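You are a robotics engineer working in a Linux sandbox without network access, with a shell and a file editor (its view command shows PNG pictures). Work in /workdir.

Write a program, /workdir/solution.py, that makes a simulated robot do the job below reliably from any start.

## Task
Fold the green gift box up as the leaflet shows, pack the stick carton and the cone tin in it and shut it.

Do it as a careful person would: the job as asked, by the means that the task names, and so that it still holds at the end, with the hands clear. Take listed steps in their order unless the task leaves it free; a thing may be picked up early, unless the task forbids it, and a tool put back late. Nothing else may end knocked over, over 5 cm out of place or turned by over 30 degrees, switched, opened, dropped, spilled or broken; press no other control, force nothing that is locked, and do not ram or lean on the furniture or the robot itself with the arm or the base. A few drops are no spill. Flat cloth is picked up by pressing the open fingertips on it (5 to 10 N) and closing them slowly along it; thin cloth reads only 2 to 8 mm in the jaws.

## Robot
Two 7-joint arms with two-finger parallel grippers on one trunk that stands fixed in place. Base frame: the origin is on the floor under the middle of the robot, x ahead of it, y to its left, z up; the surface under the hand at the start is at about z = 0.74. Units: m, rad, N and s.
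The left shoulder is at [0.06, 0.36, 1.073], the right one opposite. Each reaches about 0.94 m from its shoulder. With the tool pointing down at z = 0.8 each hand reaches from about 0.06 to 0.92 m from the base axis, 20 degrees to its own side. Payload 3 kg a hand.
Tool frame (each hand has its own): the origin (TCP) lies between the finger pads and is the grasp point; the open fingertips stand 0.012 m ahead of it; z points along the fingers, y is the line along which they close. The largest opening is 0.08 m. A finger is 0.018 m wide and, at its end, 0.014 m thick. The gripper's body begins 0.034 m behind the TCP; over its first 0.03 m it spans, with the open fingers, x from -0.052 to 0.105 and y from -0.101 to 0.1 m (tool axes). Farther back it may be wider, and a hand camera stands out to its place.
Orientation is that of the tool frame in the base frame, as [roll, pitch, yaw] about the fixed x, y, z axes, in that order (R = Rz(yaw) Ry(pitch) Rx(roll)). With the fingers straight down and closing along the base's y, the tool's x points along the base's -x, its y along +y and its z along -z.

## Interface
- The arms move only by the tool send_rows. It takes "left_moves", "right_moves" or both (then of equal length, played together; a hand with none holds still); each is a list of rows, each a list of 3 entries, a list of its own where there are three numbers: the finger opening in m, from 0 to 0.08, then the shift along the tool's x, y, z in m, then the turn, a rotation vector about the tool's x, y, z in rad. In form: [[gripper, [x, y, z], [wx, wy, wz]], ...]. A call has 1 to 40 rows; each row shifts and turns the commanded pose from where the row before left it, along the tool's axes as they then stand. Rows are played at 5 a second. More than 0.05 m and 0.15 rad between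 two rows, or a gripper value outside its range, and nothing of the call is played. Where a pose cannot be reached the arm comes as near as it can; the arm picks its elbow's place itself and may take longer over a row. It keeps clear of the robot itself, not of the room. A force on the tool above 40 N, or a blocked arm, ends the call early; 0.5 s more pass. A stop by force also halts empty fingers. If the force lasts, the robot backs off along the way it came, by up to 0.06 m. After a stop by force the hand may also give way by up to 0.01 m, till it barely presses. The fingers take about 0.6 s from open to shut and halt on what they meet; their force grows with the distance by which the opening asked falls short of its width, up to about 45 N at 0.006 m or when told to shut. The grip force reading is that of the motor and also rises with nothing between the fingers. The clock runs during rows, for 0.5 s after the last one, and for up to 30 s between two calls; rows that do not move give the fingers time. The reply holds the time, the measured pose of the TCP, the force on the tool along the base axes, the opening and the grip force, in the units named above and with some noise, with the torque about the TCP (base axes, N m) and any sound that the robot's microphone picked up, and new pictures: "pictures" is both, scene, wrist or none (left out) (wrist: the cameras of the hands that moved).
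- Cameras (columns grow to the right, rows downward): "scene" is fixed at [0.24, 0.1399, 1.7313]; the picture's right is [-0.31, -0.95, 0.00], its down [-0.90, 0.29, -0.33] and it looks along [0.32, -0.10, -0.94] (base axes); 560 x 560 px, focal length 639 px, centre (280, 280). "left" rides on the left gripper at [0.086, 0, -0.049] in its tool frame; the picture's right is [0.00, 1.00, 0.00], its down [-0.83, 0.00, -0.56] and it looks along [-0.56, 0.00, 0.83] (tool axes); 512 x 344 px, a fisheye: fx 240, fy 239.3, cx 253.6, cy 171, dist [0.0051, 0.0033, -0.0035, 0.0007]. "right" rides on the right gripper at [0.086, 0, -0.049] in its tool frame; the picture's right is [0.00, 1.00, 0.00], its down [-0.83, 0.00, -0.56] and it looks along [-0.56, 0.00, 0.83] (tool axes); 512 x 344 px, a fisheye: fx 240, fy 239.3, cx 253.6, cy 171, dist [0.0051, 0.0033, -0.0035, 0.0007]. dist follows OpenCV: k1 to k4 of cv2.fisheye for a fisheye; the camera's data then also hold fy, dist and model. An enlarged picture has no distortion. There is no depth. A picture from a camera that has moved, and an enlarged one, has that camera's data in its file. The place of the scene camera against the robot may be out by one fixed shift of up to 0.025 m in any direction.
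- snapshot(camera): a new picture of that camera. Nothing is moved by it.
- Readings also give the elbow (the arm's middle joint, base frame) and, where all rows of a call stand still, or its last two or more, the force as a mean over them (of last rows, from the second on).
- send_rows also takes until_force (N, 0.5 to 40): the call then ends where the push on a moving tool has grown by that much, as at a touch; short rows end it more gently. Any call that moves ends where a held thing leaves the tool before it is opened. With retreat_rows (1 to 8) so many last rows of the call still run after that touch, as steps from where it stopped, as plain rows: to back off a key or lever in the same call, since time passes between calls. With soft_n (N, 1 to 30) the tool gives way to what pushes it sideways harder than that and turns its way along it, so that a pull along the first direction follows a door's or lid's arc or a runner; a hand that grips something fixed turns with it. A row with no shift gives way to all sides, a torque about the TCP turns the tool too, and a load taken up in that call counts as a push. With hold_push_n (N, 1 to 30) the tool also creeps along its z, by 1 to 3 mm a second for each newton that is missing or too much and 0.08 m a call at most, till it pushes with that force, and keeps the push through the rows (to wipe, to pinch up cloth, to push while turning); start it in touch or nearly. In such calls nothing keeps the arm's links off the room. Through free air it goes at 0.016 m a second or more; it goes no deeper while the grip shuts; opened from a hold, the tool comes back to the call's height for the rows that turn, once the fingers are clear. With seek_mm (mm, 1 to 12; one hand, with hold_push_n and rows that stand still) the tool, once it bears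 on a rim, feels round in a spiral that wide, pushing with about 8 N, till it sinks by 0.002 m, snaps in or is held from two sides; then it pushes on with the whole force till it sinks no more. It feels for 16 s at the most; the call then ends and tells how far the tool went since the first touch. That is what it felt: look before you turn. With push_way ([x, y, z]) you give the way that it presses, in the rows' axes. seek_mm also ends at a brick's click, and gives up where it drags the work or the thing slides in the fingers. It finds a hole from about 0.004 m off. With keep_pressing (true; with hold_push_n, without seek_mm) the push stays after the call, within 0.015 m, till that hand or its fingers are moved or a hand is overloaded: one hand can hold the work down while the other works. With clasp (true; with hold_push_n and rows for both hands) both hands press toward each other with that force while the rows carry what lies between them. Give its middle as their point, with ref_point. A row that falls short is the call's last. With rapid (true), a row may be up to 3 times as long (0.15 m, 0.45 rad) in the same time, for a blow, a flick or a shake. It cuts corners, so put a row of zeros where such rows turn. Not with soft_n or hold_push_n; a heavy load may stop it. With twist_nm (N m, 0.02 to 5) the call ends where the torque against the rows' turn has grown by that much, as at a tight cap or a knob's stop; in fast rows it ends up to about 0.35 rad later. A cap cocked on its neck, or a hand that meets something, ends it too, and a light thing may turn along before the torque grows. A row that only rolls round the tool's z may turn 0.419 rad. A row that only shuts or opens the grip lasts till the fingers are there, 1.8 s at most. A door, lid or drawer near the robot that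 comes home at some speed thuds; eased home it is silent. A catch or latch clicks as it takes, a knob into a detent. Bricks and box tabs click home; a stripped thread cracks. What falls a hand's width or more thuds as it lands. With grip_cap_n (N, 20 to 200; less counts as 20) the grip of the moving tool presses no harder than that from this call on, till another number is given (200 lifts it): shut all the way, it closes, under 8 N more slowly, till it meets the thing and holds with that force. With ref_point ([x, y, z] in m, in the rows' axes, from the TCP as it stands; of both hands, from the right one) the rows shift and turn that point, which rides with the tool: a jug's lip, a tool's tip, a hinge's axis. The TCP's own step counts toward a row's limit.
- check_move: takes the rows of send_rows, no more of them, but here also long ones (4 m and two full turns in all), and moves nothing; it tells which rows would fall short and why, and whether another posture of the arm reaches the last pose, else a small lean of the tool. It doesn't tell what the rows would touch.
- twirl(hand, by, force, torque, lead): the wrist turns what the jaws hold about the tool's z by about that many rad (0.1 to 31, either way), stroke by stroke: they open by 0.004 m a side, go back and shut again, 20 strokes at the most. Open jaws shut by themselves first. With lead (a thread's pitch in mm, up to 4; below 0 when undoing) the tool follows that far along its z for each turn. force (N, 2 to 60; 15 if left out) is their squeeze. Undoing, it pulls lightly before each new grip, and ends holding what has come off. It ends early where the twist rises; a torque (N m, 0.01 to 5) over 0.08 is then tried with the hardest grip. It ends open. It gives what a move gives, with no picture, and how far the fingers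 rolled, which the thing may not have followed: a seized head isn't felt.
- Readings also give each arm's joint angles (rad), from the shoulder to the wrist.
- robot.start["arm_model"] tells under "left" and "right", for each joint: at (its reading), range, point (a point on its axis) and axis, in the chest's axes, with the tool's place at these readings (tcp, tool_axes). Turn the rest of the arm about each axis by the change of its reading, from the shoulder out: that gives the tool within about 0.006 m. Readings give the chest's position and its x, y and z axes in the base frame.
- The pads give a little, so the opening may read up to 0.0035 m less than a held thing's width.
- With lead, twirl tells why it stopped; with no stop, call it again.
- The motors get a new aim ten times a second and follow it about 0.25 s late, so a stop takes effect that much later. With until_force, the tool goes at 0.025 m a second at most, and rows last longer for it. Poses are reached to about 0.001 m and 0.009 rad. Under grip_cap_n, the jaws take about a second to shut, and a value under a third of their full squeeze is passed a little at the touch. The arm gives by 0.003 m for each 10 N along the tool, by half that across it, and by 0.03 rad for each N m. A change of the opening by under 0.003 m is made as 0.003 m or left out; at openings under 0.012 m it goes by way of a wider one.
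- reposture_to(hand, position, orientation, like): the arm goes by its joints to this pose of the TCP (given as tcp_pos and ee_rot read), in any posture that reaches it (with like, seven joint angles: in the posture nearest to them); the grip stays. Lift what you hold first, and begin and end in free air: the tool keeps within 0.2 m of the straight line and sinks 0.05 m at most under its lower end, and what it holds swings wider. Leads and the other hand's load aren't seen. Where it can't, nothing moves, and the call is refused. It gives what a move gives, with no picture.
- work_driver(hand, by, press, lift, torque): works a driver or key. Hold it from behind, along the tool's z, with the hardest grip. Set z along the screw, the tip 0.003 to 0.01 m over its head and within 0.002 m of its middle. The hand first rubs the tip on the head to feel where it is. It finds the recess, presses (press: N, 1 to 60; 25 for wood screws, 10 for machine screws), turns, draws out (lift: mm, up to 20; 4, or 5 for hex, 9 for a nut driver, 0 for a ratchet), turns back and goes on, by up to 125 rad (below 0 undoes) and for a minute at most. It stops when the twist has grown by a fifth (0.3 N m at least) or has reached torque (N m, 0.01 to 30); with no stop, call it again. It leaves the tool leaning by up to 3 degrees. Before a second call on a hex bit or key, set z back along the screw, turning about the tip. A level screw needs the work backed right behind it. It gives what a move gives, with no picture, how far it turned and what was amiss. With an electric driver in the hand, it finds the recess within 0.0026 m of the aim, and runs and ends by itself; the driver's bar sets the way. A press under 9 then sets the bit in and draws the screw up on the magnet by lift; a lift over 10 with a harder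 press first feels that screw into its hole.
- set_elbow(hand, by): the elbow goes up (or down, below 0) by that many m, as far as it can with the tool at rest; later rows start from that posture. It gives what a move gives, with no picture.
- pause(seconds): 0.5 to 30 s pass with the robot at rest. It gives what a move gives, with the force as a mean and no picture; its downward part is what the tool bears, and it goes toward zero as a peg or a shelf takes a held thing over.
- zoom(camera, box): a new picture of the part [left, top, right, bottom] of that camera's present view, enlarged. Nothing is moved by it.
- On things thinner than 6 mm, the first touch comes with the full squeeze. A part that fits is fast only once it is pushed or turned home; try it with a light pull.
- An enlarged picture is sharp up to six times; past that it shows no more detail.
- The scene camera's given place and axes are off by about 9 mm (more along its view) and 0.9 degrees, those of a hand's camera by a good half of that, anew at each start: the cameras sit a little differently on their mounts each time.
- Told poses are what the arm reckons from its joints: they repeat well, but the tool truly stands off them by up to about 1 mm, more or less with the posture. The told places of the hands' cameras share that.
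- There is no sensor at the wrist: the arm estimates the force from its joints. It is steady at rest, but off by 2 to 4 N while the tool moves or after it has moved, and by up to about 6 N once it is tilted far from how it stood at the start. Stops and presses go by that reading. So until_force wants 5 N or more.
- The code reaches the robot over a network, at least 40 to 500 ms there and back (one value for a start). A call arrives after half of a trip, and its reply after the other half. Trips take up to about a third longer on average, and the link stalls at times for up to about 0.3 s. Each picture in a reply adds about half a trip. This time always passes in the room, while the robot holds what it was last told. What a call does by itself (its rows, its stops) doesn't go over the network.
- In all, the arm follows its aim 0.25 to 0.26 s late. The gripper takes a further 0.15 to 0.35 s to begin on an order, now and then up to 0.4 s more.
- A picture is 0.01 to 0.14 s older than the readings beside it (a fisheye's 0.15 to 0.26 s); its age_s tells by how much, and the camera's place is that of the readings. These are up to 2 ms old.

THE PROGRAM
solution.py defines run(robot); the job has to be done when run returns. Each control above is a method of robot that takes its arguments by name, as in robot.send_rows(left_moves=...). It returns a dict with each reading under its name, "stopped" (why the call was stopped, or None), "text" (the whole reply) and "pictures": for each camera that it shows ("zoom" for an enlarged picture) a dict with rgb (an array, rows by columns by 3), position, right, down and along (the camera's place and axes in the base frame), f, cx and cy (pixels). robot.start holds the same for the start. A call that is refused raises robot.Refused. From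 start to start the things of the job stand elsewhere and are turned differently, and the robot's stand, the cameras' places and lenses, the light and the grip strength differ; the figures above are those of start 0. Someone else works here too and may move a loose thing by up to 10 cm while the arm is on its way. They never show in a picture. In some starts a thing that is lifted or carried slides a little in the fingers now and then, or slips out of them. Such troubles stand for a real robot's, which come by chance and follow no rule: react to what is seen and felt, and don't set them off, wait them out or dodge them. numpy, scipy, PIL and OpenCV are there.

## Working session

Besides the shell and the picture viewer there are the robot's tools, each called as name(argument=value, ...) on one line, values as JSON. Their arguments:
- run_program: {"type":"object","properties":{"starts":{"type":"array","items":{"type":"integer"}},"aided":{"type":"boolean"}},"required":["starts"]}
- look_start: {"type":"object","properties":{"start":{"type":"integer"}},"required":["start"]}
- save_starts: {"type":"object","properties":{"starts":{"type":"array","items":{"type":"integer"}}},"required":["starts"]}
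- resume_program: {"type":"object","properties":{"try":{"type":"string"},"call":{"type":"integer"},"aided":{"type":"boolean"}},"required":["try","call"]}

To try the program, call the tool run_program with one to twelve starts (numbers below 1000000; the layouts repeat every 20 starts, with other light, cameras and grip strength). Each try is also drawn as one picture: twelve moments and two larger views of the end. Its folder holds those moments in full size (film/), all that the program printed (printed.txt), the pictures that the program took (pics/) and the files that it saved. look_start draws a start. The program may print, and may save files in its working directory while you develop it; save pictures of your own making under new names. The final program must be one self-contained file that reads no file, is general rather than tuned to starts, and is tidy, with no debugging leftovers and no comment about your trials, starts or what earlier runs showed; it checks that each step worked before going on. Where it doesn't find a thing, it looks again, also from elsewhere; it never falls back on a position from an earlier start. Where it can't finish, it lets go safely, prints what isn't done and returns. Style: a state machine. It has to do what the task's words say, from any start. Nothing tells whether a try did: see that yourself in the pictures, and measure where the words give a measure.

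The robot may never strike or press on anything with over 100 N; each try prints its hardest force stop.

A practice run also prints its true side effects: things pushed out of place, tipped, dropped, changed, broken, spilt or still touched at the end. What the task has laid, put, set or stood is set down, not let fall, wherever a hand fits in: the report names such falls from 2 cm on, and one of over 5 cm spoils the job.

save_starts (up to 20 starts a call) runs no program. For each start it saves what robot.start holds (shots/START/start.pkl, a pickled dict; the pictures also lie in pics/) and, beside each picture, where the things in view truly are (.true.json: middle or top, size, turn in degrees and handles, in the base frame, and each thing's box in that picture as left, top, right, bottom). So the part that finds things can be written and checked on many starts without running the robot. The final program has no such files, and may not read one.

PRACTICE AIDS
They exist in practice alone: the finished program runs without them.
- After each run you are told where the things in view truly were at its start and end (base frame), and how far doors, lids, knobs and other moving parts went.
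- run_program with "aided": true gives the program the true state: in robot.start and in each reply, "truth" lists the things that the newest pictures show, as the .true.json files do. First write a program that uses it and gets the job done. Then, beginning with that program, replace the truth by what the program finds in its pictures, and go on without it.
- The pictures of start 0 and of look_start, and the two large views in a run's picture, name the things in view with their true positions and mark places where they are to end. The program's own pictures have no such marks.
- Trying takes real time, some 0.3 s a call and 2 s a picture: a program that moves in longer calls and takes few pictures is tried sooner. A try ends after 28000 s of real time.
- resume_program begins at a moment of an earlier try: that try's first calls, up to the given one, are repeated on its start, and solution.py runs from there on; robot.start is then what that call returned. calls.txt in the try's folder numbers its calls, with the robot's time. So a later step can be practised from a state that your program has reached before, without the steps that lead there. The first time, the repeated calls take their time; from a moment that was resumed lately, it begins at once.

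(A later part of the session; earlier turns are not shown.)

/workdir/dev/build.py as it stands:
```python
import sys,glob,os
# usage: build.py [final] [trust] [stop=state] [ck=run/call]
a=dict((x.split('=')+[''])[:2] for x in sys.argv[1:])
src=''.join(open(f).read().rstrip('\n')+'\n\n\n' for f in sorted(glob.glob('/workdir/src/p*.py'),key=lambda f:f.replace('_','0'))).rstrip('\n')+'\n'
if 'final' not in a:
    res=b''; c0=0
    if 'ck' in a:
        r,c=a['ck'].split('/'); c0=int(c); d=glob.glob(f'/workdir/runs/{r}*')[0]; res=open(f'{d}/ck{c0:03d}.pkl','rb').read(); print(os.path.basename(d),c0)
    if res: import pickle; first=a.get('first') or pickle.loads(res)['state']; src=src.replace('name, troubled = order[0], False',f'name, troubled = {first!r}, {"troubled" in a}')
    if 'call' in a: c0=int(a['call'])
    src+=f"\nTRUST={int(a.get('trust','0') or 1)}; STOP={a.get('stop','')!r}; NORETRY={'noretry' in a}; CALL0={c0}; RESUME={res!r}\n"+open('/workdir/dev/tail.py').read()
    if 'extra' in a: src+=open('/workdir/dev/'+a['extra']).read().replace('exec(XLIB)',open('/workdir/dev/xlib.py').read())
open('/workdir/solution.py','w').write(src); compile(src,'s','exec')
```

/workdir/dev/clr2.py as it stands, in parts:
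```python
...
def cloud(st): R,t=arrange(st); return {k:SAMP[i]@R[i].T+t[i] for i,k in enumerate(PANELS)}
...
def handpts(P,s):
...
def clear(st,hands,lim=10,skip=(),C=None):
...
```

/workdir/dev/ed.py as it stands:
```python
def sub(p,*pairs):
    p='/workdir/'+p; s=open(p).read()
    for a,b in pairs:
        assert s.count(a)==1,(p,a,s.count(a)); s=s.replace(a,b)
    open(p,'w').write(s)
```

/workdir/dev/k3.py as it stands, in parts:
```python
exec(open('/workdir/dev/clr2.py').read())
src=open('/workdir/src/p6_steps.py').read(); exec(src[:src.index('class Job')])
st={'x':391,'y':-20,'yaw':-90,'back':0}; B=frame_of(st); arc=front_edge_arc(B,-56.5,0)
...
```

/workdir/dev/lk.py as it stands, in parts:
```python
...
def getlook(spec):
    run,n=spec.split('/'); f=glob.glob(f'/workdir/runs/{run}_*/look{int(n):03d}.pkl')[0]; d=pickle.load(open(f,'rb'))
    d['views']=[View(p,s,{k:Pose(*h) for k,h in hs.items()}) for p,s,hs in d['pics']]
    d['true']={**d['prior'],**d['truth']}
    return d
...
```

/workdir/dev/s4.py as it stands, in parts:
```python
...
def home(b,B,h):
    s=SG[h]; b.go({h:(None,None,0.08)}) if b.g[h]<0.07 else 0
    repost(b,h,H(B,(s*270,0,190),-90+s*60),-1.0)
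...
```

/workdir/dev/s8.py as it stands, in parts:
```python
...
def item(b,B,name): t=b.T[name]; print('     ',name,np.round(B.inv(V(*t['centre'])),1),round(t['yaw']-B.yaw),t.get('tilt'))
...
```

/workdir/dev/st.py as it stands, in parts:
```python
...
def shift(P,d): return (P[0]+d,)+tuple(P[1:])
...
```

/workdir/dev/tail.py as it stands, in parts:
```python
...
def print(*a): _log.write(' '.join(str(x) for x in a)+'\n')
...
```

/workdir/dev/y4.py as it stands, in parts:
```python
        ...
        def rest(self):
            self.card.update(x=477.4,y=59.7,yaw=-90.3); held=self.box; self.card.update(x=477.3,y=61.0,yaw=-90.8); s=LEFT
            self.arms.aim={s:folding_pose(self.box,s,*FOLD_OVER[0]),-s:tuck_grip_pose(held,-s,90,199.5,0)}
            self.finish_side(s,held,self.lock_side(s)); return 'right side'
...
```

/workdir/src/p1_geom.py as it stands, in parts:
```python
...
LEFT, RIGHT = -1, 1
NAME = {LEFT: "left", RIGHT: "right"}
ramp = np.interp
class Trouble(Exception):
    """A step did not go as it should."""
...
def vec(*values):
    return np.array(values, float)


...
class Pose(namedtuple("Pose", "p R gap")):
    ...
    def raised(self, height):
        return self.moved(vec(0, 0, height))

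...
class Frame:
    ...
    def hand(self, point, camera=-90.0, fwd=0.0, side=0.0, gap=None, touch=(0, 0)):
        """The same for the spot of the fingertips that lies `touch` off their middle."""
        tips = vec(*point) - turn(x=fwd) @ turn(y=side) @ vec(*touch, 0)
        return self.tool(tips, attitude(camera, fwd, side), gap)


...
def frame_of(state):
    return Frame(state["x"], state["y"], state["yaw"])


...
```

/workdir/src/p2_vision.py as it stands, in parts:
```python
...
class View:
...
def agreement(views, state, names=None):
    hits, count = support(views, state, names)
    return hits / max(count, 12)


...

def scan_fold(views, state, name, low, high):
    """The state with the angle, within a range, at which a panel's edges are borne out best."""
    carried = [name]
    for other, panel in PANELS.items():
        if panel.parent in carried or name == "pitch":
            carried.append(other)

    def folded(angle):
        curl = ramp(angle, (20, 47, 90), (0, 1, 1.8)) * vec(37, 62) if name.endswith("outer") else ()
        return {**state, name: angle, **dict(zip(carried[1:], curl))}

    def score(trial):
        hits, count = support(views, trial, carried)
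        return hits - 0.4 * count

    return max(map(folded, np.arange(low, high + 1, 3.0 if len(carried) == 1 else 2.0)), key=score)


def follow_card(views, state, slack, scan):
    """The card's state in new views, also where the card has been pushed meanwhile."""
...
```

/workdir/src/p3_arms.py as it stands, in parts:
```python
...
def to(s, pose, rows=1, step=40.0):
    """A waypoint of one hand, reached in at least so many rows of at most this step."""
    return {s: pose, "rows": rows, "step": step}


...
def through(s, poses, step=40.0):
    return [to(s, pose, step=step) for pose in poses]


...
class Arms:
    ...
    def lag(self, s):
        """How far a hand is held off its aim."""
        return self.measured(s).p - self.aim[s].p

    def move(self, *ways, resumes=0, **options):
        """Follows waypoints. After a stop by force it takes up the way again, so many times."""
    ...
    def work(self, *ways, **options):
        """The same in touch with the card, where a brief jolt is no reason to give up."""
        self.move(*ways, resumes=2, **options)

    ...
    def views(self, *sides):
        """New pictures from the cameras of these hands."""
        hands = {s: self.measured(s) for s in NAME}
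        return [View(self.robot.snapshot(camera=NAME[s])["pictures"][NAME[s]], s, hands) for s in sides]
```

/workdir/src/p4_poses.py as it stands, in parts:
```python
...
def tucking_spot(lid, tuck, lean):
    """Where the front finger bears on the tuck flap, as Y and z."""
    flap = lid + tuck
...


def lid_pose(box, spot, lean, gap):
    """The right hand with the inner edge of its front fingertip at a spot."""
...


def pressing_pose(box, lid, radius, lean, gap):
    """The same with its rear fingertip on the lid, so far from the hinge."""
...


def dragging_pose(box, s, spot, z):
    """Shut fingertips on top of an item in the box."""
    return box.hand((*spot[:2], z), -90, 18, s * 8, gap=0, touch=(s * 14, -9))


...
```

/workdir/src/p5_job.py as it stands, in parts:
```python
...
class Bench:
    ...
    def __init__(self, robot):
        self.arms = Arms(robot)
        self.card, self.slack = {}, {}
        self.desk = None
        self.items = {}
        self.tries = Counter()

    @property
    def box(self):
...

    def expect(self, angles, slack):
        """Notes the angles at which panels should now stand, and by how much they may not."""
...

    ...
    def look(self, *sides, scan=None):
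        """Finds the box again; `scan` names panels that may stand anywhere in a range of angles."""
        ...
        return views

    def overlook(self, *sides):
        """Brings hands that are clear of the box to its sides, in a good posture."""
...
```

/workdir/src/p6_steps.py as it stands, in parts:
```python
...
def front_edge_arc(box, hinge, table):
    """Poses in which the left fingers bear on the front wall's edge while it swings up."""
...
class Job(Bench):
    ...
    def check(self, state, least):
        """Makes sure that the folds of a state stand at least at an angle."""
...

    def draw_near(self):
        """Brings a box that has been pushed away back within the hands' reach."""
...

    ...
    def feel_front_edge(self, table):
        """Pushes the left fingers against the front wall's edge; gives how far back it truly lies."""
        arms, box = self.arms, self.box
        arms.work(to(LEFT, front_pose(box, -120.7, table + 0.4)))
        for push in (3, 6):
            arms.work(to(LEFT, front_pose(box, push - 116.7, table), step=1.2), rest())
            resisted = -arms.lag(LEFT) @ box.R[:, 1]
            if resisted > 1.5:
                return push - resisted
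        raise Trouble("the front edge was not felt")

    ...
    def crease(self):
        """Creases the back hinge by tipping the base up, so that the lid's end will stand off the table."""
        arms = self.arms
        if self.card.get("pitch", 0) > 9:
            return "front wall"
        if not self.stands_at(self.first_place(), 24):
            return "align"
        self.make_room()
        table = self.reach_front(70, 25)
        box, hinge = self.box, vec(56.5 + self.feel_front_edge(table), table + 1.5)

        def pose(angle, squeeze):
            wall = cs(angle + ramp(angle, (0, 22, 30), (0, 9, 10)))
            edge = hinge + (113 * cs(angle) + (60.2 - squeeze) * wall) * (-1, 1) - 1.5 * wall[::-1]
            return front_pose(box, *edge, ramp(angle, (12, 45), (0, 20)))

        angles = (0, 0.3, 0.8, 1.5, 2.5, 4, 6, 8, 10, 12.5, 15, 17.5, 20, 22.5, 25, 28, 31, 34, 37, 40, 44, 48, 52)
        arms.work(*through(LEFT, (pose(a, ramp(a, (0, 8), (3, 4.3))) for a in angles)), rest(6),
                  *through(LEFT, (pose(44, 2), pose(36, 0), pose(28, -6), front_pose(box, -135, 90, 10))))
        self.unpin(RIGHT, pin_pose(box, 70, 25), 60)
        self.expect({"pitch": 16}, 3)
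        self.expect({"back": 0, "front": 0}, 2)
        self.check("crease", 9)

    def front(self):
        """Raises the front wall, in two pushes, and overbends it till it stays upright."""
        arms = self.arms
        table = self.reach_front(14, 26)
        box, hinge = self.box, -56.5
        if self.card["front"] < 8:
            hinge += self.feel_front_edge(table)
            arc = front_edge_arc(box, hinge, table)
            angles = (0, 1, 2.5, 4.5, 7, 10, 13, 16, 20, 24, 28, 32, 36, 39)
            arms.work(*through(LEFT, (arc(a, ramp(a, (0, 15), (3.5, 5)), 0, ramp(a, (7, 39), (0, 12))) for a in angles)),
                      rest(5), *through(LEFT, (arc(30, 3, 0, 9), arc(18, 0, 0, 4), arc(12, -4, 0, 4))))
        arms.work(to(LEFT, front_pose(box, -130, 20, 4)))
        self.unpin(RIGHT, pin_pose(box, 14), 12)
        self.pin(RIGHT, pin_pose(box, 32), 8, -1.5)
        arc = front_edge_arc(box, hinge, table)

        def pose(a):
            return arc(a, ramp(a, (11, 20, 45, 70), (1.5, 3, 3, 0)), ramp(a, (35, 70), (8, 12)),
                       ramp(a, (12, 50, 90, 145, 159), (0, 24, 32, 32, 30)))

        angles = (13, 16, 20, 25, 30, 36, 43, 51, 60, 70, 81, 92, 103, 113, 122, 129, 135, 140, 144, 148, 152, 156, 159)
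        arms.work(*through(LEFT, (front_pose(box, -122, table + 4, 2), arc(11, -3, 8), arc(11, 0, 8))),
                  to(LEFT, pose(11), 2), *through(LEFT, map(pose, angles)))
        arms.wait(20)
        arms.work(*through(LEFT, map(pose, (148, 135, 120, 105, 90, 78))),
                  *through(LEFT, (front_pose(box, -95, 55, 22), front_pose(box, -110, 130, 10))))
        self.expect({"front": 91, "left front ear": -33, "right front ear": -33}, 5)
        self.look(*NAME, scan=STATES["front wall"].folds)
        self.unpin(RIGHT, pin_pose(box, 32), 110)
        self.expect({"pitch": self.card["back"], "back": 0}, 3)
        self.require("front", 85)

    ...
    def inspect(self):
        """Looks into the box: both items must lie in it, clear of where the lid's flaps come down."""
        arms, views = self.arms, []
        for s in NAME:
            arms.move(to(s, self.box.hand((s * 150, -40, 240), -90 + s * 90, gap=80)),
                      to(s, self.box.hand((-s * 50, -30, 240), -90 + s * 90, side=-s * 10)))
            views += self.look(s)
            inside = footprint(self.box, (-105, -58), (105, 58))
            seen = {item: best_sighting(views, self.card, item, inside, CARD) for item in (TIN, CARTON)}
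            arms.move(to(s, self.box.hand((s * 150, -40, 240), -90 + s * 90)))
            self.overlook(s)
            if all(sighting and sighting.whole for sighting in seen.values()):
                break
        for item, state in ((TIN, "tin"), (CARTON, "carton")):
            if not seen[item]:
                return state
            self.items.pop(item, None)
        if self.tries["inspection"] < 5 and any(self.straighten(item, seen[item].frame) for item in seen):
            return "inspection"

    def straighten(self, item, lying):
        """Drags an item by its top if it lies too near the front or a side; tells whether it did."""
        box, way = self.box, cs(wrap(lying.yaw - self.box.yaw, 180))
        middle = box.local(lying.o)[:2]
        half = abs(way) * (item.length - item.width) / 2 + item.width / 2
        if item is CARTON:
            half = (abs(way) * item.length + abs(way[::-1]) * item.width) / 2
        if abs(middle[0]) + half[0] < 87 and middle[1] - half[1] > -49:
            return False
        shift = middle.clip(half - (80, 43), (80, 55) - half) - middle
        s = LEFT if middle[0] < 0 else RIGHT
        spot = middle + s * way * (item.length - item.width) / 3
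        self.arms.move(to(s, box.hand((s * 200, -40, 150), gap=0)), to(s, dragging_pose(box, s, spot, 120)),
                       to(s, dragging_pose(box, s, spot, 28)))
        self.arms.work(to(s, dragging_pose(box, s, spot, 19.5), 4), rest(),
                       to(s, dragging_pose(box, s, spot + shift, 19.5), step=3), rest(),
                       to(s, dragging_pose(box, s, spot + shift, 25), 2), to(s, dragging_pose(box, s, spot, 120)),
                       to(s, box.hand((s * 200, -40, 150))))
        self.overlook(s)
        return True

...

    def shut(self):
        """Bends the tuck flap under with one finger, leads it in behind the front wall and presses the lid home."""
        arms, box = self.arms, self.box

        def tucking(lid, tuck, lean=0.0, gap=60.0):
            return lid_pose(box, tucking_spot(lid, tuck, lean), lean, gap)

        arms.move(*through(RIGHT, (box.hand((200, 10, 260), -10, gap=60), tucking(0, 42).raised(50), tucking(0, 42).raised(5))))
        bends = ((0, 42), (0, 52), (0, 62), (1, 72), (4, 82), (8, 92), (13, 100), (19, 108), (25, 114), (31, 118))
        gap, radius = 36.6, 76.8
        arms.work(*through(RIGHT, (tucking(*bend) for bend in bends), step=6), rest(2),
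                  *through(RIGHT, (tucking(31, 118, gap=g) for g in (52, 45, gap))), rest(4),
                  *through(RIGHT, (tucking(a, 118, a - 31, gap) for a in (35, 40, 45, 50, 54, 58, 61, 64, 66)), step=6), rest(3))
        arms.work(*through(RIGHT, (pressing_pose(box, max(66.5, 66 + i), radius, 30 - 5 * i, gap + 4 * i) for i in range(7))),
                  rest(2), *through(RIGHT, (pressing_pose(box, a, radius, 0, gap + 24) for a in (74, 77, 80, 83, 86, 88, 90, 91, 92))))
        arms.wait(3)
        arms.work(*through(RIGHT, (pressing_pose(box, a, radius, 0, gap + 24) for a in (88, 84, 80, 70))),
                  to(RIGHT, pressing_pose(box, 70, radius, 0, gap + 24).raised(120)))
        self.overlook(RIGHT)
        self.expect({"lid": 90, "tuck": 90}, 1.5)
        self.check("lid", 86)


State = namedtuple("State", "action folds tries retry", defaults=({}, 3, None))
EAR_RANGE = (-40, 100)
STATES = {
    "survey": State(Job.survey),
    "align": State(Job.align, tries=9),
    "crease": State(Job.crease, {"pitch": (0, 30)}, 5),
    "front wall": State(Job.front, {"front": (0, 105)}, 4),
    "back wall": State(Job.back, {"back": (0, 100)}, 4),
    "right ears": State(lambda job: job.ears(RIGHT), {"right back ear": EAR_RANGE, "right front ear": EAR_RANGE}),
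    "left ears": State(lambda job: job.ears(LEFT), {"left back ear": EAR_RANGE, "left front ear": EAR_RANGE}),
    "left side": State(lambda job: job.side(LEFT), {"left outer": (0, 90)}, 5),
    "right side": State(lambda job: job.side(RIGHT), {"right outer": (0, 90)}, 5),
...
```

```bash
cd /workdir && cat > dev/c11.py <<'E'
exec(open('/workdir/dev/clr2.py').read())
st={'x':480,'y':60,'yaw':-90,'front':89.5,'back':89.5,'lid':0}
for n in NAME.values(): st.update({f'{n} outer':89.5,f'{n} top':89,f'{n} inner':91,f'{n} front ear':89.5,f'{n} back ear':89.5})
C={k:v for k,v in cloud(st).items() if k!='base' and 'ear' not in k}; box=frame_of(st)
for X,Y in ((45,-25),(45,-15),(60,-25),(30,-25),(0,10),(0,20),(30,15),(45,15),(45,25),(60,20)):
    best=[]
    for cam in (-90,-70,-110):
      for fwd in (0,6,12,18,24,30):
        for side in (0,-5,-10,-15,-20):
            P=box.hand((X,Y,0),cam,fwd,side,gap=0); low=handpts(P,1); z=min(low['tip+'][:,2].min(),low['tip-'][:,2].min()); P=P.raised(19.5-z)
            c=clear(st,{1:P},30,C=C); best.append((round(c[0][0],1),cam,fwd,side,c[0][1]))
    builtins.print(X,Y,sorted(best)[::-1][:3])
E
export OMP_NUM_THREADS=1; time python3 dev/c11.py
```

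```text
45 -25 [(np.float64(11.0), -110, 0, -20, 'r.body/front'), (np.float64(10.9), -90, 0, -10, 'r.body/front'), (np.float64(10.9), -90, 0, -15, 'r.body/front')]
45 -15 [(np.float64(18.6), -90, 0, -15, 'r.nub/lid'), (np.float64(18.6), -90, 0, -20, 'r.nub/lid'), (np.float64(17.0), -90, 6, -20, 'r.body/front')]
60 -25 [(np.float64(11.0), -110, 0, -20, 'r.body/front'), (np.float64(10.9), -90, 0, -10, 'r.body/front'), (np.float64(10.9), -90, 0, -15, 'r.body/front')]
30 -25 [(np.float64(10.9), -90, 0, -10, 'r.body/front'), (np.float64(10.9), -90, 0, -15, 'r.body/front'), (np.float64(10.3), -110, 0, -15, 'r.body/front')]
0 10 [(np.float64(-0.0), -90, 6, 0, 'r.nub/lid'), (np.float64(-0.4), -70, 12, 0, 'r.body/left inner'), (np.float64(-0.4), -110, 12, 0, 'r.body/right inner')]
0 20 [(np.float64(0.0), -110, 24, -5, 'r.body/left top'), (np.float64(-0.5), -90, 30, 0, 'r.body/left inner'), (np.float64(-0.5), -90, 24, 0, 'r.body/left inner')]
30 15 [(np.float64(12.4), -90, 24, -15, 'r.body/left top'), (np.float64(10.7), -90, 30, -15, 'r.body/right inner'), (np.float64(7.5), -90, 18, -10, 'r.nub/lid')]
45 15 [(np.float64(13.4), -90, 30, -20, 'r.stalk/front'), (np.float64(12.3), -90, 24, -20, 'r.nub/lid'), (np.float64(11.3), -90, 24, -15, 'r.body/right inner')]
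45 25 [(np.float64(7.2), -90, 30, -15, 'r.stalk/front'), (np.float64(5.6), -90, 30, -20, 'r.stalk/front'), (np.float64(4.5), -90, 24, -10, 'r.nub/lid')]
60 20 [(np.float64(9.2), -90, 30, -20, 'r.body/right inner'), (np.float64(7.7), -90, 24, -15, 'r.body/right top'), (np.float64(7.4), -90, 24, -20, 'r.nub/lid')]
real	0m6.054s
user	0m5.995s
sys	0m0.056s
```

```bash
cd /workdir && python3 - <<'E'
exec(open('dev/ed.py').read())
sub('src/p2_vision.py',('''def scan_fold(views''','''FOLLOWERS = {
    "front": ((20, 60), {"left front ear": (0, -33), "right front ear": (0, -33)}),
    "lid": ((0, 60, 75), {"tuck": (45, 60, 90)}),
    **{f"{side} outer": ((20, 47, 90), {f"{side} top": (0, 37, 67), f"{side} inner": (0, 62, 110)})
       for side in NAME.values()}}


def scan_fold(views'''),
('''    """The state with the angle, within a range, at which a panel's edges are borne out best."""
''','''    """The state with the angle, within a range, at which a panel's edges are borne out best.

    Some panels tell by their angle how far their followers are folded.
    """
    knots, followers = FOLLOWERS.get(name, ((), {}))
'''),
('''        curl = ramp(angle, (20, 47, 90), (0, 1, 1.8)) * vec(37, 62) if name.endswith("outer") else ()
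        return {**state, name: angle, **dict(zip(carried[1:], curl))}
''','''        return {**state, name: angle, **{other: ramp(angle, knots, angles) for other, angles in followers.items()}}
'''))
sub('src/p4_poses.py',("""box.hand((*spot[:2], z), -90, 18, s * 8, gap=0, touch=(s * 14, -9))""","""box.hand((*spot[:2], z), -90, ramp(spot[1], (-20, 15), (0, 24)), -s * 15, gap=0, touch=(-s * 14, -9))"""))
sub('src/p6_steps.py',
("ramp(a, (11, 20, 45, 70), (1.5, 3, 3, 0))","ramp(a, (11, 18, 30, 45, 70), (1.5, 2.5, 1.5, 0.5, 0))"),
("""        box, hinge = self.box, -56.5
        if self.card["front"] < 8:
            hinge += self.feel_front_edge(table)
            arc = front_edge_arc(box, hinge, table)
""","""        box, flat = self.box, self.card["front"] < 8
        if flat:
            self.feel_front_edge(table)
        arc = front_edge_arc(box, self.edge_error - 56.5, table)
        if flat:
"""),
("""        arc = front_edge_arc(box, hinge, table)

        def pose(a):""","""
        def pose(a):"""),
("gives how far back it truly lies.","notes how far back it truly lies."),
("""                return push - resisted
""","""                self.edge_error = push - resisted
                return
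"""),
("""        box, hinge = self.box, vec(56.5 + self.feel_front_edge(table), table + 1.5)
""","""        self.feel_front_edge(table)
        box, hinge = self.box, vec(56.5 + self.edge_error, table + 1.5)
"""),
("""        self.expect({"front": 91, "left front ear": -33, "right front ear": -33}, 5)
""","""        self.expect({"front": 91, "left front ear": -33, "right front ear": -33}, 5)
"""),
("            views += self.look(s)\n","            views += arms.views(s)\n"),
("middle[1] - half[1] > -49","middle[1] - half[1] > -51"),
("""        spot = middle + s * way * (item.length - item.width) / 3
""","""        spot = middle + way * np.clip(s * 40 - middle[0] - shift[0] / 2, *vec(-0.4, 0.4) * item.length)
"""),
)
s=open('src/p6_steps.py').read()
a=s.index('    def shut(self):'); b=s.index('State = namedtuple')
s=s[:a]+'''    def shut(self):
        """Bends the tuck flap under with one finger, leads it in behind the front wall and presses the lid home."""
        self.draw_near()
        arms, box, lid, tuck = self.arms, self.box, max(self.card["lid"], 0), self.card["tuck"] - 4
        gap, radius = 36.6, 76.8

        def tucking(lid, tuck, gap=60.0):
            return lid_pose(box, tucking_spot(lid, tuck, max(0, lid - 31)), max(0, lid - 31), gap)

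        def pressing(lid, lean=0.0, gap=gap + 24):
            return pressing_pose(box, lid, radius, lean, gap)

        arms.move(to(RIGHT, box.hand((200, 10, 260), -10, gap=60)))
        if lid < 66:
            arms.move(*through(RIGHT, (tucking(lid, tuck).raised(50), tucking(lid, tuck).raised(5))))
            bends = ((0, 42), (0, 52), (0, 62), (1, 72), (4, 82), (8, 92), (13, 100), (19, 108), (25, 114), (31, 118))
            arms.work(*through(RIGHT, (tucking(max(a, lid), max(b, tuck)) for a, b in bends), step=6), rest(2),
                      *through(RIGHT, (tucking(max(31, lid), 118, g) for g in (52, 45, gap))), rest(4),
                      *through(RIGHT, (tucking(a, 118, gap) for a in (35, 40, 45, 50, 54, 58, 61, 64, 66) if a > lid), step=6),
                      rest(3))
            arms.work(*through(RIGHT, (pressing(max(66.5, 66 + i), 30 - 5 * i, gap + 4 * i) for i in range(7))), rest(2))
        else:
            arms.move(to(RIGHT, pressing(66).raised(60)), to(RIGHT, pressing(66)))
        arms.work(*through(RIGHT, map(pressing, (74, 77, 80, 83, 86, 88, 90, 91, 92))), rest(12))
        blocked = arms.lag(RIGHT)[2] > 3.5
        arms.work(*through(RIGHT, map(pressing, (88, 84, 80, 70))), to(RIGHT, pressing(70).raised(120)))
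        self.overlook(RIGHT)
        self.expect({"lid": 90, "tuck": 90}, 1.5)
        if blocked:
            raise Trouble("the lid does not go home")
        self.check("lid", 83)


'''+s[b:]
open('src/p6_steps.py','w').write(s)
sub('src/p5_job.py',("        self.tries = Counter()\n","        self.tries = Counter()\n        self.edge_error = 0.0\n"))
E
export OMP_NUM_THREADS=1; python3 dev/dry.py 0 2>&1 | tail -5 | cut -c1-250
cat > dev/i4.py <<'E'
exec(open('/workdir/dev/lk.py').read().split("if __name__")[0])
for spec in sys.argv[1:]:
    d=getlook(spec)
    try: e=follow_card(d['views'],dict(d['prior']),d['slack'],d['scan'] or {}); builtins.print(spec,'%.2f'%agreement(d['views'],e),{k:(round(d['true'].get(k,0)),round(e.get(k,0))) for k in ('x','y',*(d['scan'] or {}),'left front ear','tuck')})
    except Trouble as t: builtins.print(spec,t)
E
mv runs/093_start19 runs/093b_start19; python3 dev/i4.py 093/69 093/81 093/101 093/338 093/345; ls runs/092*/look*
```

```text
0 524s align/overlook r:j4=2.93; crease/reach_front l:j4=2.94,l:j3=1.0; crease/crease near=159; front wall/pin near=189; front wall/reach_front near=188; front wall/reach_front near=181; front wall/touch_table near=180; front wall/front near=171; fro
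093/69 0.88 {'x': (388, 386), 'y': (-25, -25), 'front': (16, 15), 'left front ear': (0, 0), 'tuck': (0, 0)}
093/81 0.95 {'x': (388, 388), 'y': (-26, -26), 'front': (16, 15), 'left front ear': (0, 2), 'tuck': (0, 0)}
093/101 0.88 {'x': (387, 385), 'y': (-26, -26), 'front': (91, 103), 'left front ear': (-26, -32), 'tuck': (0, 0)}
093/338 0.94 {'x': (491, 491), 'y': (60, 60), 'lid': (91, 86), 'left front ear': (89, 89), 'tuck': (89, 90)}
093/345 0.94 {'x': (491, 491), 'y': (60, 60), 'lid': (91, 85), 'left front ear': (89, 89), 'tuck': (89, 90)}
runs/092_start4/look183.pkl
runs/092_start4/look187.pkl
runs/092_start4/look201.pkl
runs/092_start4/look212.pkl
runs/092_start4/look223.pkl
runs/092_start4/look227.pkl
runs/092_start4/look236.pkl
runs/092_start4/look240.pkl
runs/092_start4/look249.pkl
runs/092_start4/look262.pkl
runs/092_start4/look271.pkl
```

```bash
cd /workdir && python3 - <<'E'
exec(open('dev/ed.py').read())
sub('src/p2_vision.py',("return max(map(folded, np.arange(low, high + 1, 3.0 if len(carried) == 1 else 2.0)), key=score)","return max(state, *map(folded, np.arange(low, high + 1, 3.0 if len(carried) == 1 else 2.0)), key=score)"))
E
export OMP_NUM_THREADS=1; python3 dev/i4.py 093/69 093/81 093/101 093/338 093/345 093b/87 092/271 093/143 093/161 093/303 093/317 093/329 093b/128 093b/147 093/49 093/122; python3 dev/build.py trust
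```

```text
093/69 0.88 {'x': (388, 386), 'y': (-25, -25), 'front': (16, 15), 'left front ear': (0, 0), 'tuck': (0, 0)}
093/81 0.95 {'x': (388, 388), 'y': (-26, -26), 'front': (16, 15), 'left front ear': (0, 2), 'tuck': (0, 0)}
093/101 0.91 {'x': (387, 385), 'y': (-26, -26), 'front': (91, 91), 'left front ear': (-26, -24), 'tuck': (0, 0)}
093/338 0.94 {'x': (491, 491), 'y': (60, 60), 'lid': (91, 86), 'left front ear': (89, 89), 'tuck': (89, 90)}
093/345 0.95 {'x': (491, 491), 'y': (60, 60), 'lid': (91, 85), 'left front ear': (89, 89), 'tuck': (89, 90)}
093b/87 0.96 {'x': (389, 387), 'y': (-33, -32), 'front': (92, 92), 'left front ear': (-30, -28), 'tuck': (0, 0)}
092/271 0.95 {'x': (465, 465), 'y': (62, 61), 'lid': (80, 80), 'left front ear': (90, 89), 'tuck': (90, 91)}
093/143 0.89 {'x': (482, 481), 'y': (61, 61), 'right back ear': (72, 70), 'right front ear': (82, 65), 'left front ear': (-26, -26), 'tuck': (0, 0)}
093/161 0.93 {'x': (479, 479), 'y': (61, 61), 'left back ear': (72, 72), 'left front ear': (83, 77), 'tuck': (0, 0)}
093/303 0.91 {'x': (497, 496), 'y': (61, 61), 'right wing': (94, 95), 'left front ear': (90, 89), 'tuck': (1, 0)}
093/317 0.94 {'x': (496, 496), 'y': (60, 60), 'left wing': (96, 91), 'left front ear': (90, 89), 'tuck': (0, 0)}
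093/329 0.83 {'x': (498, 498), 'y': (61, 61), 'tuck': (42, 45), 'left front ear': (89, 89)}
093b/128 0.92 {'x': (475, 476), 'y': (61, 60), 'right back ear': (75, 74), 'right front ear': (85, 68), 'left front ear': (-30, -30), 'tuck': (0, 0)}
093b/147 0.92 {'x': (476, 476), 'y': (61, 61), 'left back ear': (76, 75), 'left front ear': (84, 82), 'tuck': (0, 0)}
093/49 0.72 {'x': (381, 380), 'y': (-28, -27), 'pitch': (16, 16), 'left front ear': (0, 0), 'tuck': (0, 0)}
093/122 0.87 {'x': (383, 383), 'y': (-26, -26), 'back': (85, 85), 'left front ear': (-26, -26), 'tuck': (0, 0)}
```

run_program(starts=[2,7], aided=true)

```text
start 2: the program ran to its end; ended at 623 s after 281 calls; force stops 7, the hardest at 48 N; side effects: none; picture: runs/094_start2/film.png
truly, at the start (base frame, m): green gift box middle [0.5, 0.033, 0.741], turned 140.0 degrees; stick carton middle [0.448, 0.418, 0.749], turned -41.0 degrees; green gift box inside top [0.497, 0.03, 0.743], turned 140.0 degrees; cone tin middle [0.503, -0.359, 0.749], turned 111.0 degrees; green gift box left lid wing middle [0.48, -0.176, 0.741], turned to 0.0 degrees (shut 90.0, open 0.0); green gift box left back ear middle [0.544, -0.116, 0.741], turned to 0.0 degrees (shut 90.0, open 0.0); green gift box left inner wall middle [0.658, -0.099, 0.741], turned to 0.0 degrees (shut 90.0, open 0.0); green gift box left wall top middle [0.632, -0.078, 0.741], turned to 0.0 degrees (shut 90.0, open 0.0); green gift box left outer wall middle [0.606, -0.056, 0.741], turned to -0.0 degrees (shut 90.0, open 0.0); green gift box right front ear middle [0.455, 0.183, 0.741], turned to -0.0 degrees (shut 90.0, open 0.0); green gift box front wall middle [0.556, 0.1, 0.741], turned to 0.0 degrees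 (shut 90.0, open 0.0); leaflet middle [0.832, 0.093, 0.873], turned -90.0 degrees; green gift box lid middle [0.389, -0.099, 0.741], turned to -0.0 degrees (shut 90.0, open 0.0); green gift box back wall middle [0.444, -0.033, 0.741], turned to -0.0 degrees (shut 90.0, open 0.0); green gift box tuck flap middle [0.337, -0.161, 0.741], turned to -0.0 degrees (shut 90.0, open 0.0); green gift box left front ear middle [0.655, 0.016, 0.741], turned to -0.0 degrees (shut 90.0, open 0.0)
truly, at the end (base frame, m): green gift box middle [0.482, 0.065, 0.741], turned -88.0 degrees; stick carton middle [0.447, 0.465, 0.749], turned 0.0 degrees; green gift box inside top [0.486, 0.065, 0.743], turned -88.0 degrees; cone tin middle [0.503, -0.359, 0.749], turned 111.0 degrees; green gift box right lid wing middle [0.543, -0.052, 0.858], turned to 0.1 degrees (shut 90.0, open 0.0); green gift box left lid wing middle [0.535, 0.186, 0.858], turned to 0.0 degrees (shut 90.0, open 0.0); green gift box right wall top middle [0.487, -0.079, 0.792], turned to 69.4 degrees (shut 90.0, open 0.0); green gift box right inner wall middle [0.486, -0.048, 0.803], turned to 44.7 degrees (shut 90.0, open 0.0); green gift box left wall top middle [0.479, 0.17, 0.803], turned to 90.0 degrees (shut 90.0, open 0.0); green gift box right outer wall middle [0.486, -0.062, 0.766], turned to 51.4 degrees (shut 90.0, open 0.0); green gift box left outer wall middle [0.479, 0.174, 0.772], turned to 89.5 degrees (shut 90.0, open 0.0); green gift box right front ear middle [0.453, -0.042, 0.771], turned to 85.6 degrees (shut 90.0, open 0.0); green gift box left front ear middle [0.447, 0.169, 0.771], turned to 89.5 degrees (shut 90.0, open 0.0); green gift box right back ear middle [0.517, -0.04, 0.771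], turned to 86.6 degrees (shut 90.0, open 0.0); green gift box left inner wall middle [0.479, 0.167, 0.773], turned to 89.3 degrees (shut 90.0, open 0.0); green gift box tuck flap middle [0.539, 0.067, 0.939], turned to -0.2 degrees (shut 90.0, open 0.0)
truly, parts that move: green gift box left lid wing turns from 90 (shut) to 0 (open) degrees: 0 at the start, 0 to 0.2 on the way, 0 at the end; green gift box left back ear turns from 90 (shut) to 0 (open) degrees: 0 at the start, -22.5 to 89.8 on the way, 89.5 at the end; green gift box left inner wall turns from 90 (shut) to 0 (open) degrees: 0 at the start, 0 to 108.8 on the way, 89.3 at the end; green gift box left wall top turns from 90 (shut) to 0 (open) degrees: 0 at the start, -0.5 to 98.8 on the way, 90 at the end; green gift box left outer wall turns from 90 (shut) to 0 (open) degrees: -0 at the start, -0 to 90.3 on the way, 89.5 at the end; green gift box right front ear turns from 90 (shut) to 0 (open) degrees: -0 at the start, -52.1 to 90 on the way, 85.6 at the end; green gift box front wall turns from 90 (shut) to 0 (open) degrees: 0 at the start, -0.1 to 152.9 on the way, 88.7 at the end; green gift box lid turns from 90 (shut) to 0 (open) degrees: -0 at the start, -0.6 to 2.8 on the way, 0.2 at the end

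start 7: the program ran to its end; ended at 623 s after 323 calls; force stops 0; side effects: none; picture: runs/094_start7/film.png
truly, at the start (base frame, m): green gift box middle [0.546, -0.105, 0.741], turned -77.0 degrees; stick carton middle [0.551, 0.315, 0.749], turned 63.0 degrees; green gift box inside top [0.55, -0.105, 0.743], turned -77.0 degrees; cone tin middle [0.494, -0.349, 0.749], turned 19.0 degrees; green gift box right front ear middle [0.49, -0.251, 0.741], turned to -0.0 degrees (shut 90.0, open 0.0); green gift box right outer wall middle [0.576, -0.241, 0.741], turned to 0.0 degrees (shut 90.0, open 0.0); green gift box right wall top middle [0.583, -0.274, 0.741], turned to 0.0 degrees (shut 90.0, open 0.0); green gift box right inner wall middle [0.59, -0.307, 0.741], turned to 0.0 degrees (shut 90.0, open 0.0); green gift box front wall middle [0.461, -0.124, 0.741], turned to 0.0 degrees (shut 90.0, open 0.0); green gift box left inner wall middle [0.501, 0.096, 0.741], turned to 0.0 degrees (shut 90.0, open 0.0); green gift box left wall top middle [0.508, 0.063, 0.741], turned to 0.0 degrees (shut 90.0, open 0.0); green gift box right back ear middle [0.658, -0.214, 0.741], turned to 0.0 degrees (shut 90.0, open 0.0); green gift box left outer wall middle [0.516, 0.03, 0.741], turned to -0.0 degrees (shut 90.0, open 0.0); green gift box left back ear middle [0.601, 0.04, 0.741], turned to 0.0 degrees (shut 90.0, open 0.0); green gift box left front ear middle [0.434, 0.003, 0.741], turned to -0.0 degrees (shut 90.0, open 0.0); green gift box back wall middle [0.631, -0.087, 0.741], turned to -0.0 degrees (shut 90.0, open 0.0)
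truly, at the end (base frame, m): green gift box middle [0.482, 0.06, 0.741], turned -88.0 degrees; stick carton middle [0.502, 0.063, 0.752], turned 105.0 degrees; green gift box inside top [0.486, 0.06, 0.743], turned -88.0 degrees; cone tin middle [0.465, 0.014, 0.752], turned -25.0 degrees; green gift box left lid wing middle [0.535, 0.181, 0.858], turned to 0.0 degrees (shut 90.0, open 0.0); green gift box right lid wing middle [0.543, -0.058, 0.858], turned to 0.1 degrees (shut 90.0, open 0.0); green gift box left wall top middle [0.479, 0.165, 0.803], turned to 89.1 degrees (shut 90.0, open 0.0); green gift box right wall top middle [0.485, -0.045, 0.803], turned to 89.0 degrees (shut 90.0, open 0.0); green gift box left outer wall middle [0.479, 0.168, 0.772], turned to 89.5 degrees (shut 90.0, open 0.0); green gift box right outer wall middle [0.486, -0.049, 0.772], turned to 89.5 degrees (shut 90.0, open 0.0); green gift box left front ear middle [0.447, 0.164, 0.771], turned to 89.5 degrees (shut 90.0, open 0.0); green gift box left inner wall middle [0.479, 0.161, 0.773], turned to 90.2 degrees (shut 90.0, open 0.0); green gift box right inner wall middle [0.485, -0.042, 0.773], turned to 90.3 degrees (shut 90.0, open 0.0); green gift box tuck flap middle [0.539, 0.061, 0.939], turned to 0.2 degrees (shut 90.0, open 0.0); green gift box lid middle [0.539, 0.061, 0.857], turned to 0.6 degrees (shut 90.0, open 0.0); green gift box front wall middle [0.425, 0.058, 0.772], turned to 89.3 degrees (shut 90.0, open 0.0)
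truly, parts that move: green gift box right front ear turns from 90 (shut) to 0 (open) degrees: -0 at the start, -45 to 90 on the way, 89.5 at the end; green gift box right outer wall turns from 90 (shut) to 0 (open) degrees: 0 at the start, 0 to 90.4 on the way, 89.5 at the end; green gift box right wall top turns from 90 (shut) to 0 (open) degrees: 0 at the start, -0.1 to 98.9 on the way, 89 at the end; green gift box right inner wall turns from 90 (shut) to 0 (open) degrees: 0 at the start, -0.1 to 106.6 on the way, 90.3 at the end; green gift box front wall turns from 90 (shut) to 0 (open) degrees: 0 at the start, -1.6 to 151 on the way, 89.3 at the end; green gift box left inner wall turns from 90 (shut) to 0 (open) degrees: 0 at the start, -0.1 to 107.7 on the way, 90.2 at the end; green gift box left wall top turns from 90 (shut) to 0 (open) degrees: 0 at the start, -0.5 to 98.9 on the way, 89.1 at the end; green gift box right back ear turns from 90 (shut) to 0 (open) degrees: 0 at the start, -18 to 90 on the way, 89.5 at the end
```

```bash
cd /workdir && cat > dev/sl.sh <<'E'
#!/bin/bash
# short log: hides good looks
for d in "$@"; do for f in /workdir/runs/$d*/log.txt; do echo "##### $f"; awk '/^  look/{ if ($0 !~ /LOST/ && $5+0>=0.85 && $0 !~ /=/) next } {print}' $f | sed -e 's/ (the readings are from after the stop); the commanded pose is now the measured one//' -e 's/cpu [0-9.]* //' -e 's/the force on the tool passed its limit//' -e 's/send_rows //' | cut -c1-${W:-200}; done; done
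E
chmod +x dev/sl.sh; dev/sl.sh 094
```

```text
##### /workdir/runs/094_start2/log.txt
== survey #0 0s
== align #12 18s
  desk [ 246. -537.  741.   96.] card [499.5  33.  140.2] {'stick carton': (array([446., 416.]), -41), 'cone tin': (array([ 503., -359.]), 45)} [-1.5  2.1  2.7 -0.4 -0.1 -0.  -0.7  0.3 -0. ] [ 1.3 -1.
== align #34 68s
  NOTE #40 78s stopped in row 4 (right hand):  at 40 N
  NOTE #41 84s stopped in row 26 (right hand):  at 40 N
== align #47 102s
  NOTE #52 110s stopped in row 8 (left hand):  at 40 N
== crease #59 122s
  NOTE #72 140s stopped in row 5 (left hand):  at 40 N
  look #77 152s ag 0.96 at [386.3 -11.4 268. ] err [0.3 1.3] 0.3 pitch=16/16
== front wall #77 152s
  look #96 208s ag 0.90 at [385.  -11.8 268.2] err [0.2 0.2] 0.4 front=92/92
== back wall #97 212s
  look #117 265s ag 0.91 at [381.7 -12.1 267.2] err [0.7 0.1] 0.1 back=nan/86
== right ears #117 265s
  look #138 318s ag 0.94 at [480.7  60.9 -89.4] err [0.8 0.4] 0.4 rfe=85/77 rbe=72/71
== left ears #138 318s
  look #140 318s ag 0.93 at [480.8  60.8 -89.4] err [0.8 0.4] 0.3 rfe=85/78
  look #144 328s ag 0.92 at [480.8  60.8 -89.3] err [0.8 0.4] 0.4 rfe=85/78
  look #156 363s ag 0.93 at [480.7  60.3 -89.3] err [0.7 0. ] 0.4 lfe=84/77 lbe=75/74 rfe=85/78
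== left side #156 363s
  look #158 363s ag 0.93 at [480.8  60.2 -89.3] err [0.8 0.1] 0.4 lfe=84/77 rfe=85/78
  look #162 374s ag 0.90 at [479.4  59.9 -89.4] err [ 1.2 -0.9] -0.0 lfe=84/77 rfe=85/78
  NOTE #168 402s heard: click, click
  look #175 413s ag 0.97 at [478.3  59.1 -89.2] err [0.9 0.3] 0.3 rfe=85/77
== right side #175 413s
  look #177 413s ag 0.96 at [478.3  59.1 -89.2] err [0.9 0.3] 0.2 rfe=85/77
  at side:1581
  #195 true {'rt': 55.1, 'ri': 51.8, 'lt': 90.0, 'ro': 50.6, 'lo': 89.5, 'rfe': 85.2, 'lfe': 89.5, 'li': 89.3, 'rbe': 85.8, 'x': 477.7, 'y': 60.0, 'yaw': -89.2} {'stick carton': [447.0, 465.0, 9.0], '
right side: the right side did not lock
  look #199 463s ag 0.86 at [477.6  59.4 -89. ] err [ 0.6 -0.1] 0.2 rfe=85/77 rbe=86/70 ro=51/82 ri=52/92
== right side #200 466s
  look #202 466s ag 0.87 at [477.5  59.2 -89. ] err [ 0.7 -0.2] 0.2 rfe=85/78 rbe=86/71 ro=51/82 ri=52/92
  look #206 474s ag 0.80 at [478.9  62.7 -88.8] err [-2.7  1.6] 0.0 ri=52/92
  NOTE #208 481s stopped in row 13 (right hand):  at 40 N
  NOTE #209 485s stopped in row 17 (right hand):  at 48 N
  NOTE #210 490s stopped in row 15 (right hand):  at 42 N
  at side:1575 > gather_side:1539 > move:747
  #213 true {'ri': -9.6, 'rt': 108.8, 'ro': 71.2, 'rfe': 88.6, 'rbe': 88.1, 'lid': 1.7, 'front': 88.5, 'back': 89.7, 'lt': 90.0, 'li': 89.3, 'x': 482.3, 'y': 63.0, 'yaw': -89.1} {'stick carton': [447.
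right side: a hand met something
  look #219 502s ag 0.93 at [482.7  65.4 -89.3] err [0.6 0.1] 0.4 rfe=85/78 rbe=86/72 ro=51/46 rt=72/36 ri=-3/60
== right side #220 505s
  look #222 505s ag 0.88 at [482.2  64.7 -89.5] err [ 1.3 -0.5] 0.2 rfe=85/79 rbe=86/72 ro=51/47 rt=72/36 ri=-3/60
  look #226 513s ag 0.84 at [484.1  68.1 -89.2] err [-2.4  1.9] 0.2 rt=72/36 ri=-3/60
  at side:1581
  #237 true {'rt': 72.1, 'ri': 27.6, 'lt': 90.0, 'ro': 51.3, 'lo': 89.5, 'rfe': 85.5, 'lfe': 89.5, 'li': 89.3, 'rbe': 86.5, 'x': 482.3, 'y': 66.0, 'yaw': -89.2} {'stick carton': [447.0, 465.0, 9.0], '
right side: the right side did not lock
  look #241 543s ag 0.85 at [482.6  65.8 -89.1] err [0.2 0.3] 0.1 rfe=86/79 rbe=86/72 ro=51/61 rt=72/47 ri=28/79
== right side #242 546s
  look #244 546s ag 0.84 at [482.4  65.3 -89.1] err [0.7 0. ] 0.1 rfe=86/80 rbe=86/72 ro=51/59 rt=72/47 ri=28/79
  look #248 554s ag 0.80 at [483.1  67.7 -88.7] err [-1.7  0.9] 0.1 rt=72/47 ri=28/79
  at side:1581
  #259 true {'rt': 72.1, 'ri': 38.1, 'lt': 90.0, 'ro': 51.4, 'lo': 89.5, 'rfe': 85.6, 'lfe': 89.5, 'li': 89.3, 'rbe': 86.5, 'x': 482.3, 'y': 65.7, 'yaw': -88.7} {'stick carton': [447.0, 465.0, 9.0], '
right side: the right side did not lock
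  look #263 584s ag 0.91 at [482.4  65.5 -88.5] err [0.1 0. ] 0.2 rfe=86/80 rbe=86/73 ro=51/51 rt=72/42 ri=38/70
== right side #264 587s
  look #266 587s ag 0.90 at [482.2  65.2 -88.5] err [ 0.5 -0.1] 0.2 rfe=86/81 rbe=86/73 rt=72/42 ri=38/70
  look #270 595s ag 0.87 at [483.3  68.  -88. ] err [-3.  1.] 0.1 rt=72/42 ri=38/70
  at side:1581
  #281 true {'rt': 69.4, 'ri': 44.7, 'lt': 90.0, 'ro': 51.4, 'lo': 89.5, 'rfe': 85.6, 'lfe': 89.5, 'rbe': 86.6, 'li': 89.3, 'x': 482.3, 'y': 65.3, 'yaw': -88.2} {'stick carton': [447.0, 465.0, 9.0], '
right side: the right side did not lock
Not done: right side, tin, carton, inspection, right wing, left wing, tuck flap, lid
END
##### /workdir/runs/094_start7/log.txt
== survey #0 0s
== align #12 17s
  desk [ 396. -690.  864.  -33.] card [ 546.1 -106.7  -77.3] {'stick carton': (array([549., 313.]), 63), 'cone tin': (array([ 495., -348.]), 0)} [ 2.3 -1.4 -3.3 -0.2 -0.1  0.8 -0.  -1.5 -0.1] [-0.   6
== crease #42 77s
  look #59 105s ag 0.96 at [478.  -66.3 -90.2] err [0.7 1.6] 0.1 pitch=15/16
== front wall #59 105s
  look #78 159s ag 0.90 at [476.9 -67.9 -89.6] err [ 1.9 -0.3] 0.4 front=90/90
== back wall #79 163s
  look #98 214s ag 0.87 at [471.5 -68.  -91.6] err [ 1.4 -0.1] 0.2 back=nan/85
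== right ears #98 214s
  look #118 262s ag 0.92 at [481.7  60.1 -89.9] err [ 1.3 -0.3] 0.1 rfe=82/69 rbe=72/71
== left ears #118 262s
  look #120 262s ag 0.89 at [481.8  60.1 -89.9] err [ 1.3 -0.2] 0.1 rfe=82/69
  look #124 271s ag 0.89 at [480.9  60.1 -89.6] err [1.5 0.3] 0.0 rfe=82/69
  look #137 307s ag 0.93 at [481.2  60.  -89.6] err [ 1.  -0.2] 0.1 lfe=82/82 lbe=74/74 rfe=82/70
== left side #137 307s
  look #139 307s ag 0.92 at [481.2  59.8 -89.7] err [ 1.2 -0.1] 0.1 rfe=82/70
  look #143 318s ag 0.92 at [480.5  59.6 -89.7] err [ 1.4 -0.2] 0.2 rfe=82/70
  NOTE #149 345s heard: click, click
  look #157 358s ag 0.96 at [479.6  59.2 -89.6] err [ 1.2 -0. ] 0.1 rfe=82/69
== right side #157 358s
  look #159 358s ag 0.97 at [479.7  59.2 -89.7] err [ 1.1 -0. ] 0.1 rfe=82/70
  NOTE #169 393s heard: click, click
== tin #177 406s
== carton #188 426s
== inspection #199 447s
== tin #207 461s
  at pack_tin:1590 > pick:1164 > search_item:1127
  #223 true {'rt': 89.0, 'lt': 89.1, 'ro': 89.5, 'lo': 89.5, 'rfe': 89.5, 'ri': 90.3, 'lfe': 89.5, 'li': 90.2, 'rbe': 89.5, 'lbe': 89.5, 'front': 89.3, 'back': 89.5, 'x': 482.4, 'y': 59.6, 'yaw': -88.
tin: the cone tin was not found
== inspection #228 488s
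== tin #236 501s
  at pack_tin:1590 > pick:1164 > search_item:1127
  #252 true {'lt': 89.1, 'rt': 89.0, 'lo': 89.5, 'ro': 89.5, 'lfe': 89.5, 'rfe': 89.5, 'li': 90.2, 'ri': 90.3, 'lbe': 89.5, 'rbe': 89.5, 'front': 89.3, 'back': 89.5, 'x': 482.4, 'y': 59.6, 'yaw': -88.
tin: the cone tin was not found
== inspection #257 528s
== tin #265 544s
  at pack_tin:1590 > pick:1164 > search_item:1127
  #281 true {'lt': 89.1, 'rt': 89.0, 'lo': 89.5, 'ro': 89.5, 'lfe': 89.5, 'li': 90.2, 'rfe': 89.5, 'ri': 90.3, 'lbe': 89.5, 'rbe': 89.5, 'front': 89.3, 'x': 482.4, 'y': 59.7, 'yaw': -88.2} {'stick car
tin: the cone tin was not found
== inspection #286 570s
== tin #294 583s
  at pack_tin:1590 > pick:1164 > search_item:1127
  #310 true {'lt': 89.1, 'rt': 89.0, 'lo': 89.5, 'ro': 89.5, 'lfe': 89.5, 'li': 90.2, 'rfe': 89.5, 'ri': 90.3, 'lbe': 89.5, 'rbe': 89.5, 'front': 89.3, 'back': 89.5, 'x': 482.4, 'y': 59.6, 'yaw': -88.
tin: the cone tin was not found
== inspection #315 610s
Not done: tin, carton, inspection, right wing, left wing, tuck flap, lid
END
```

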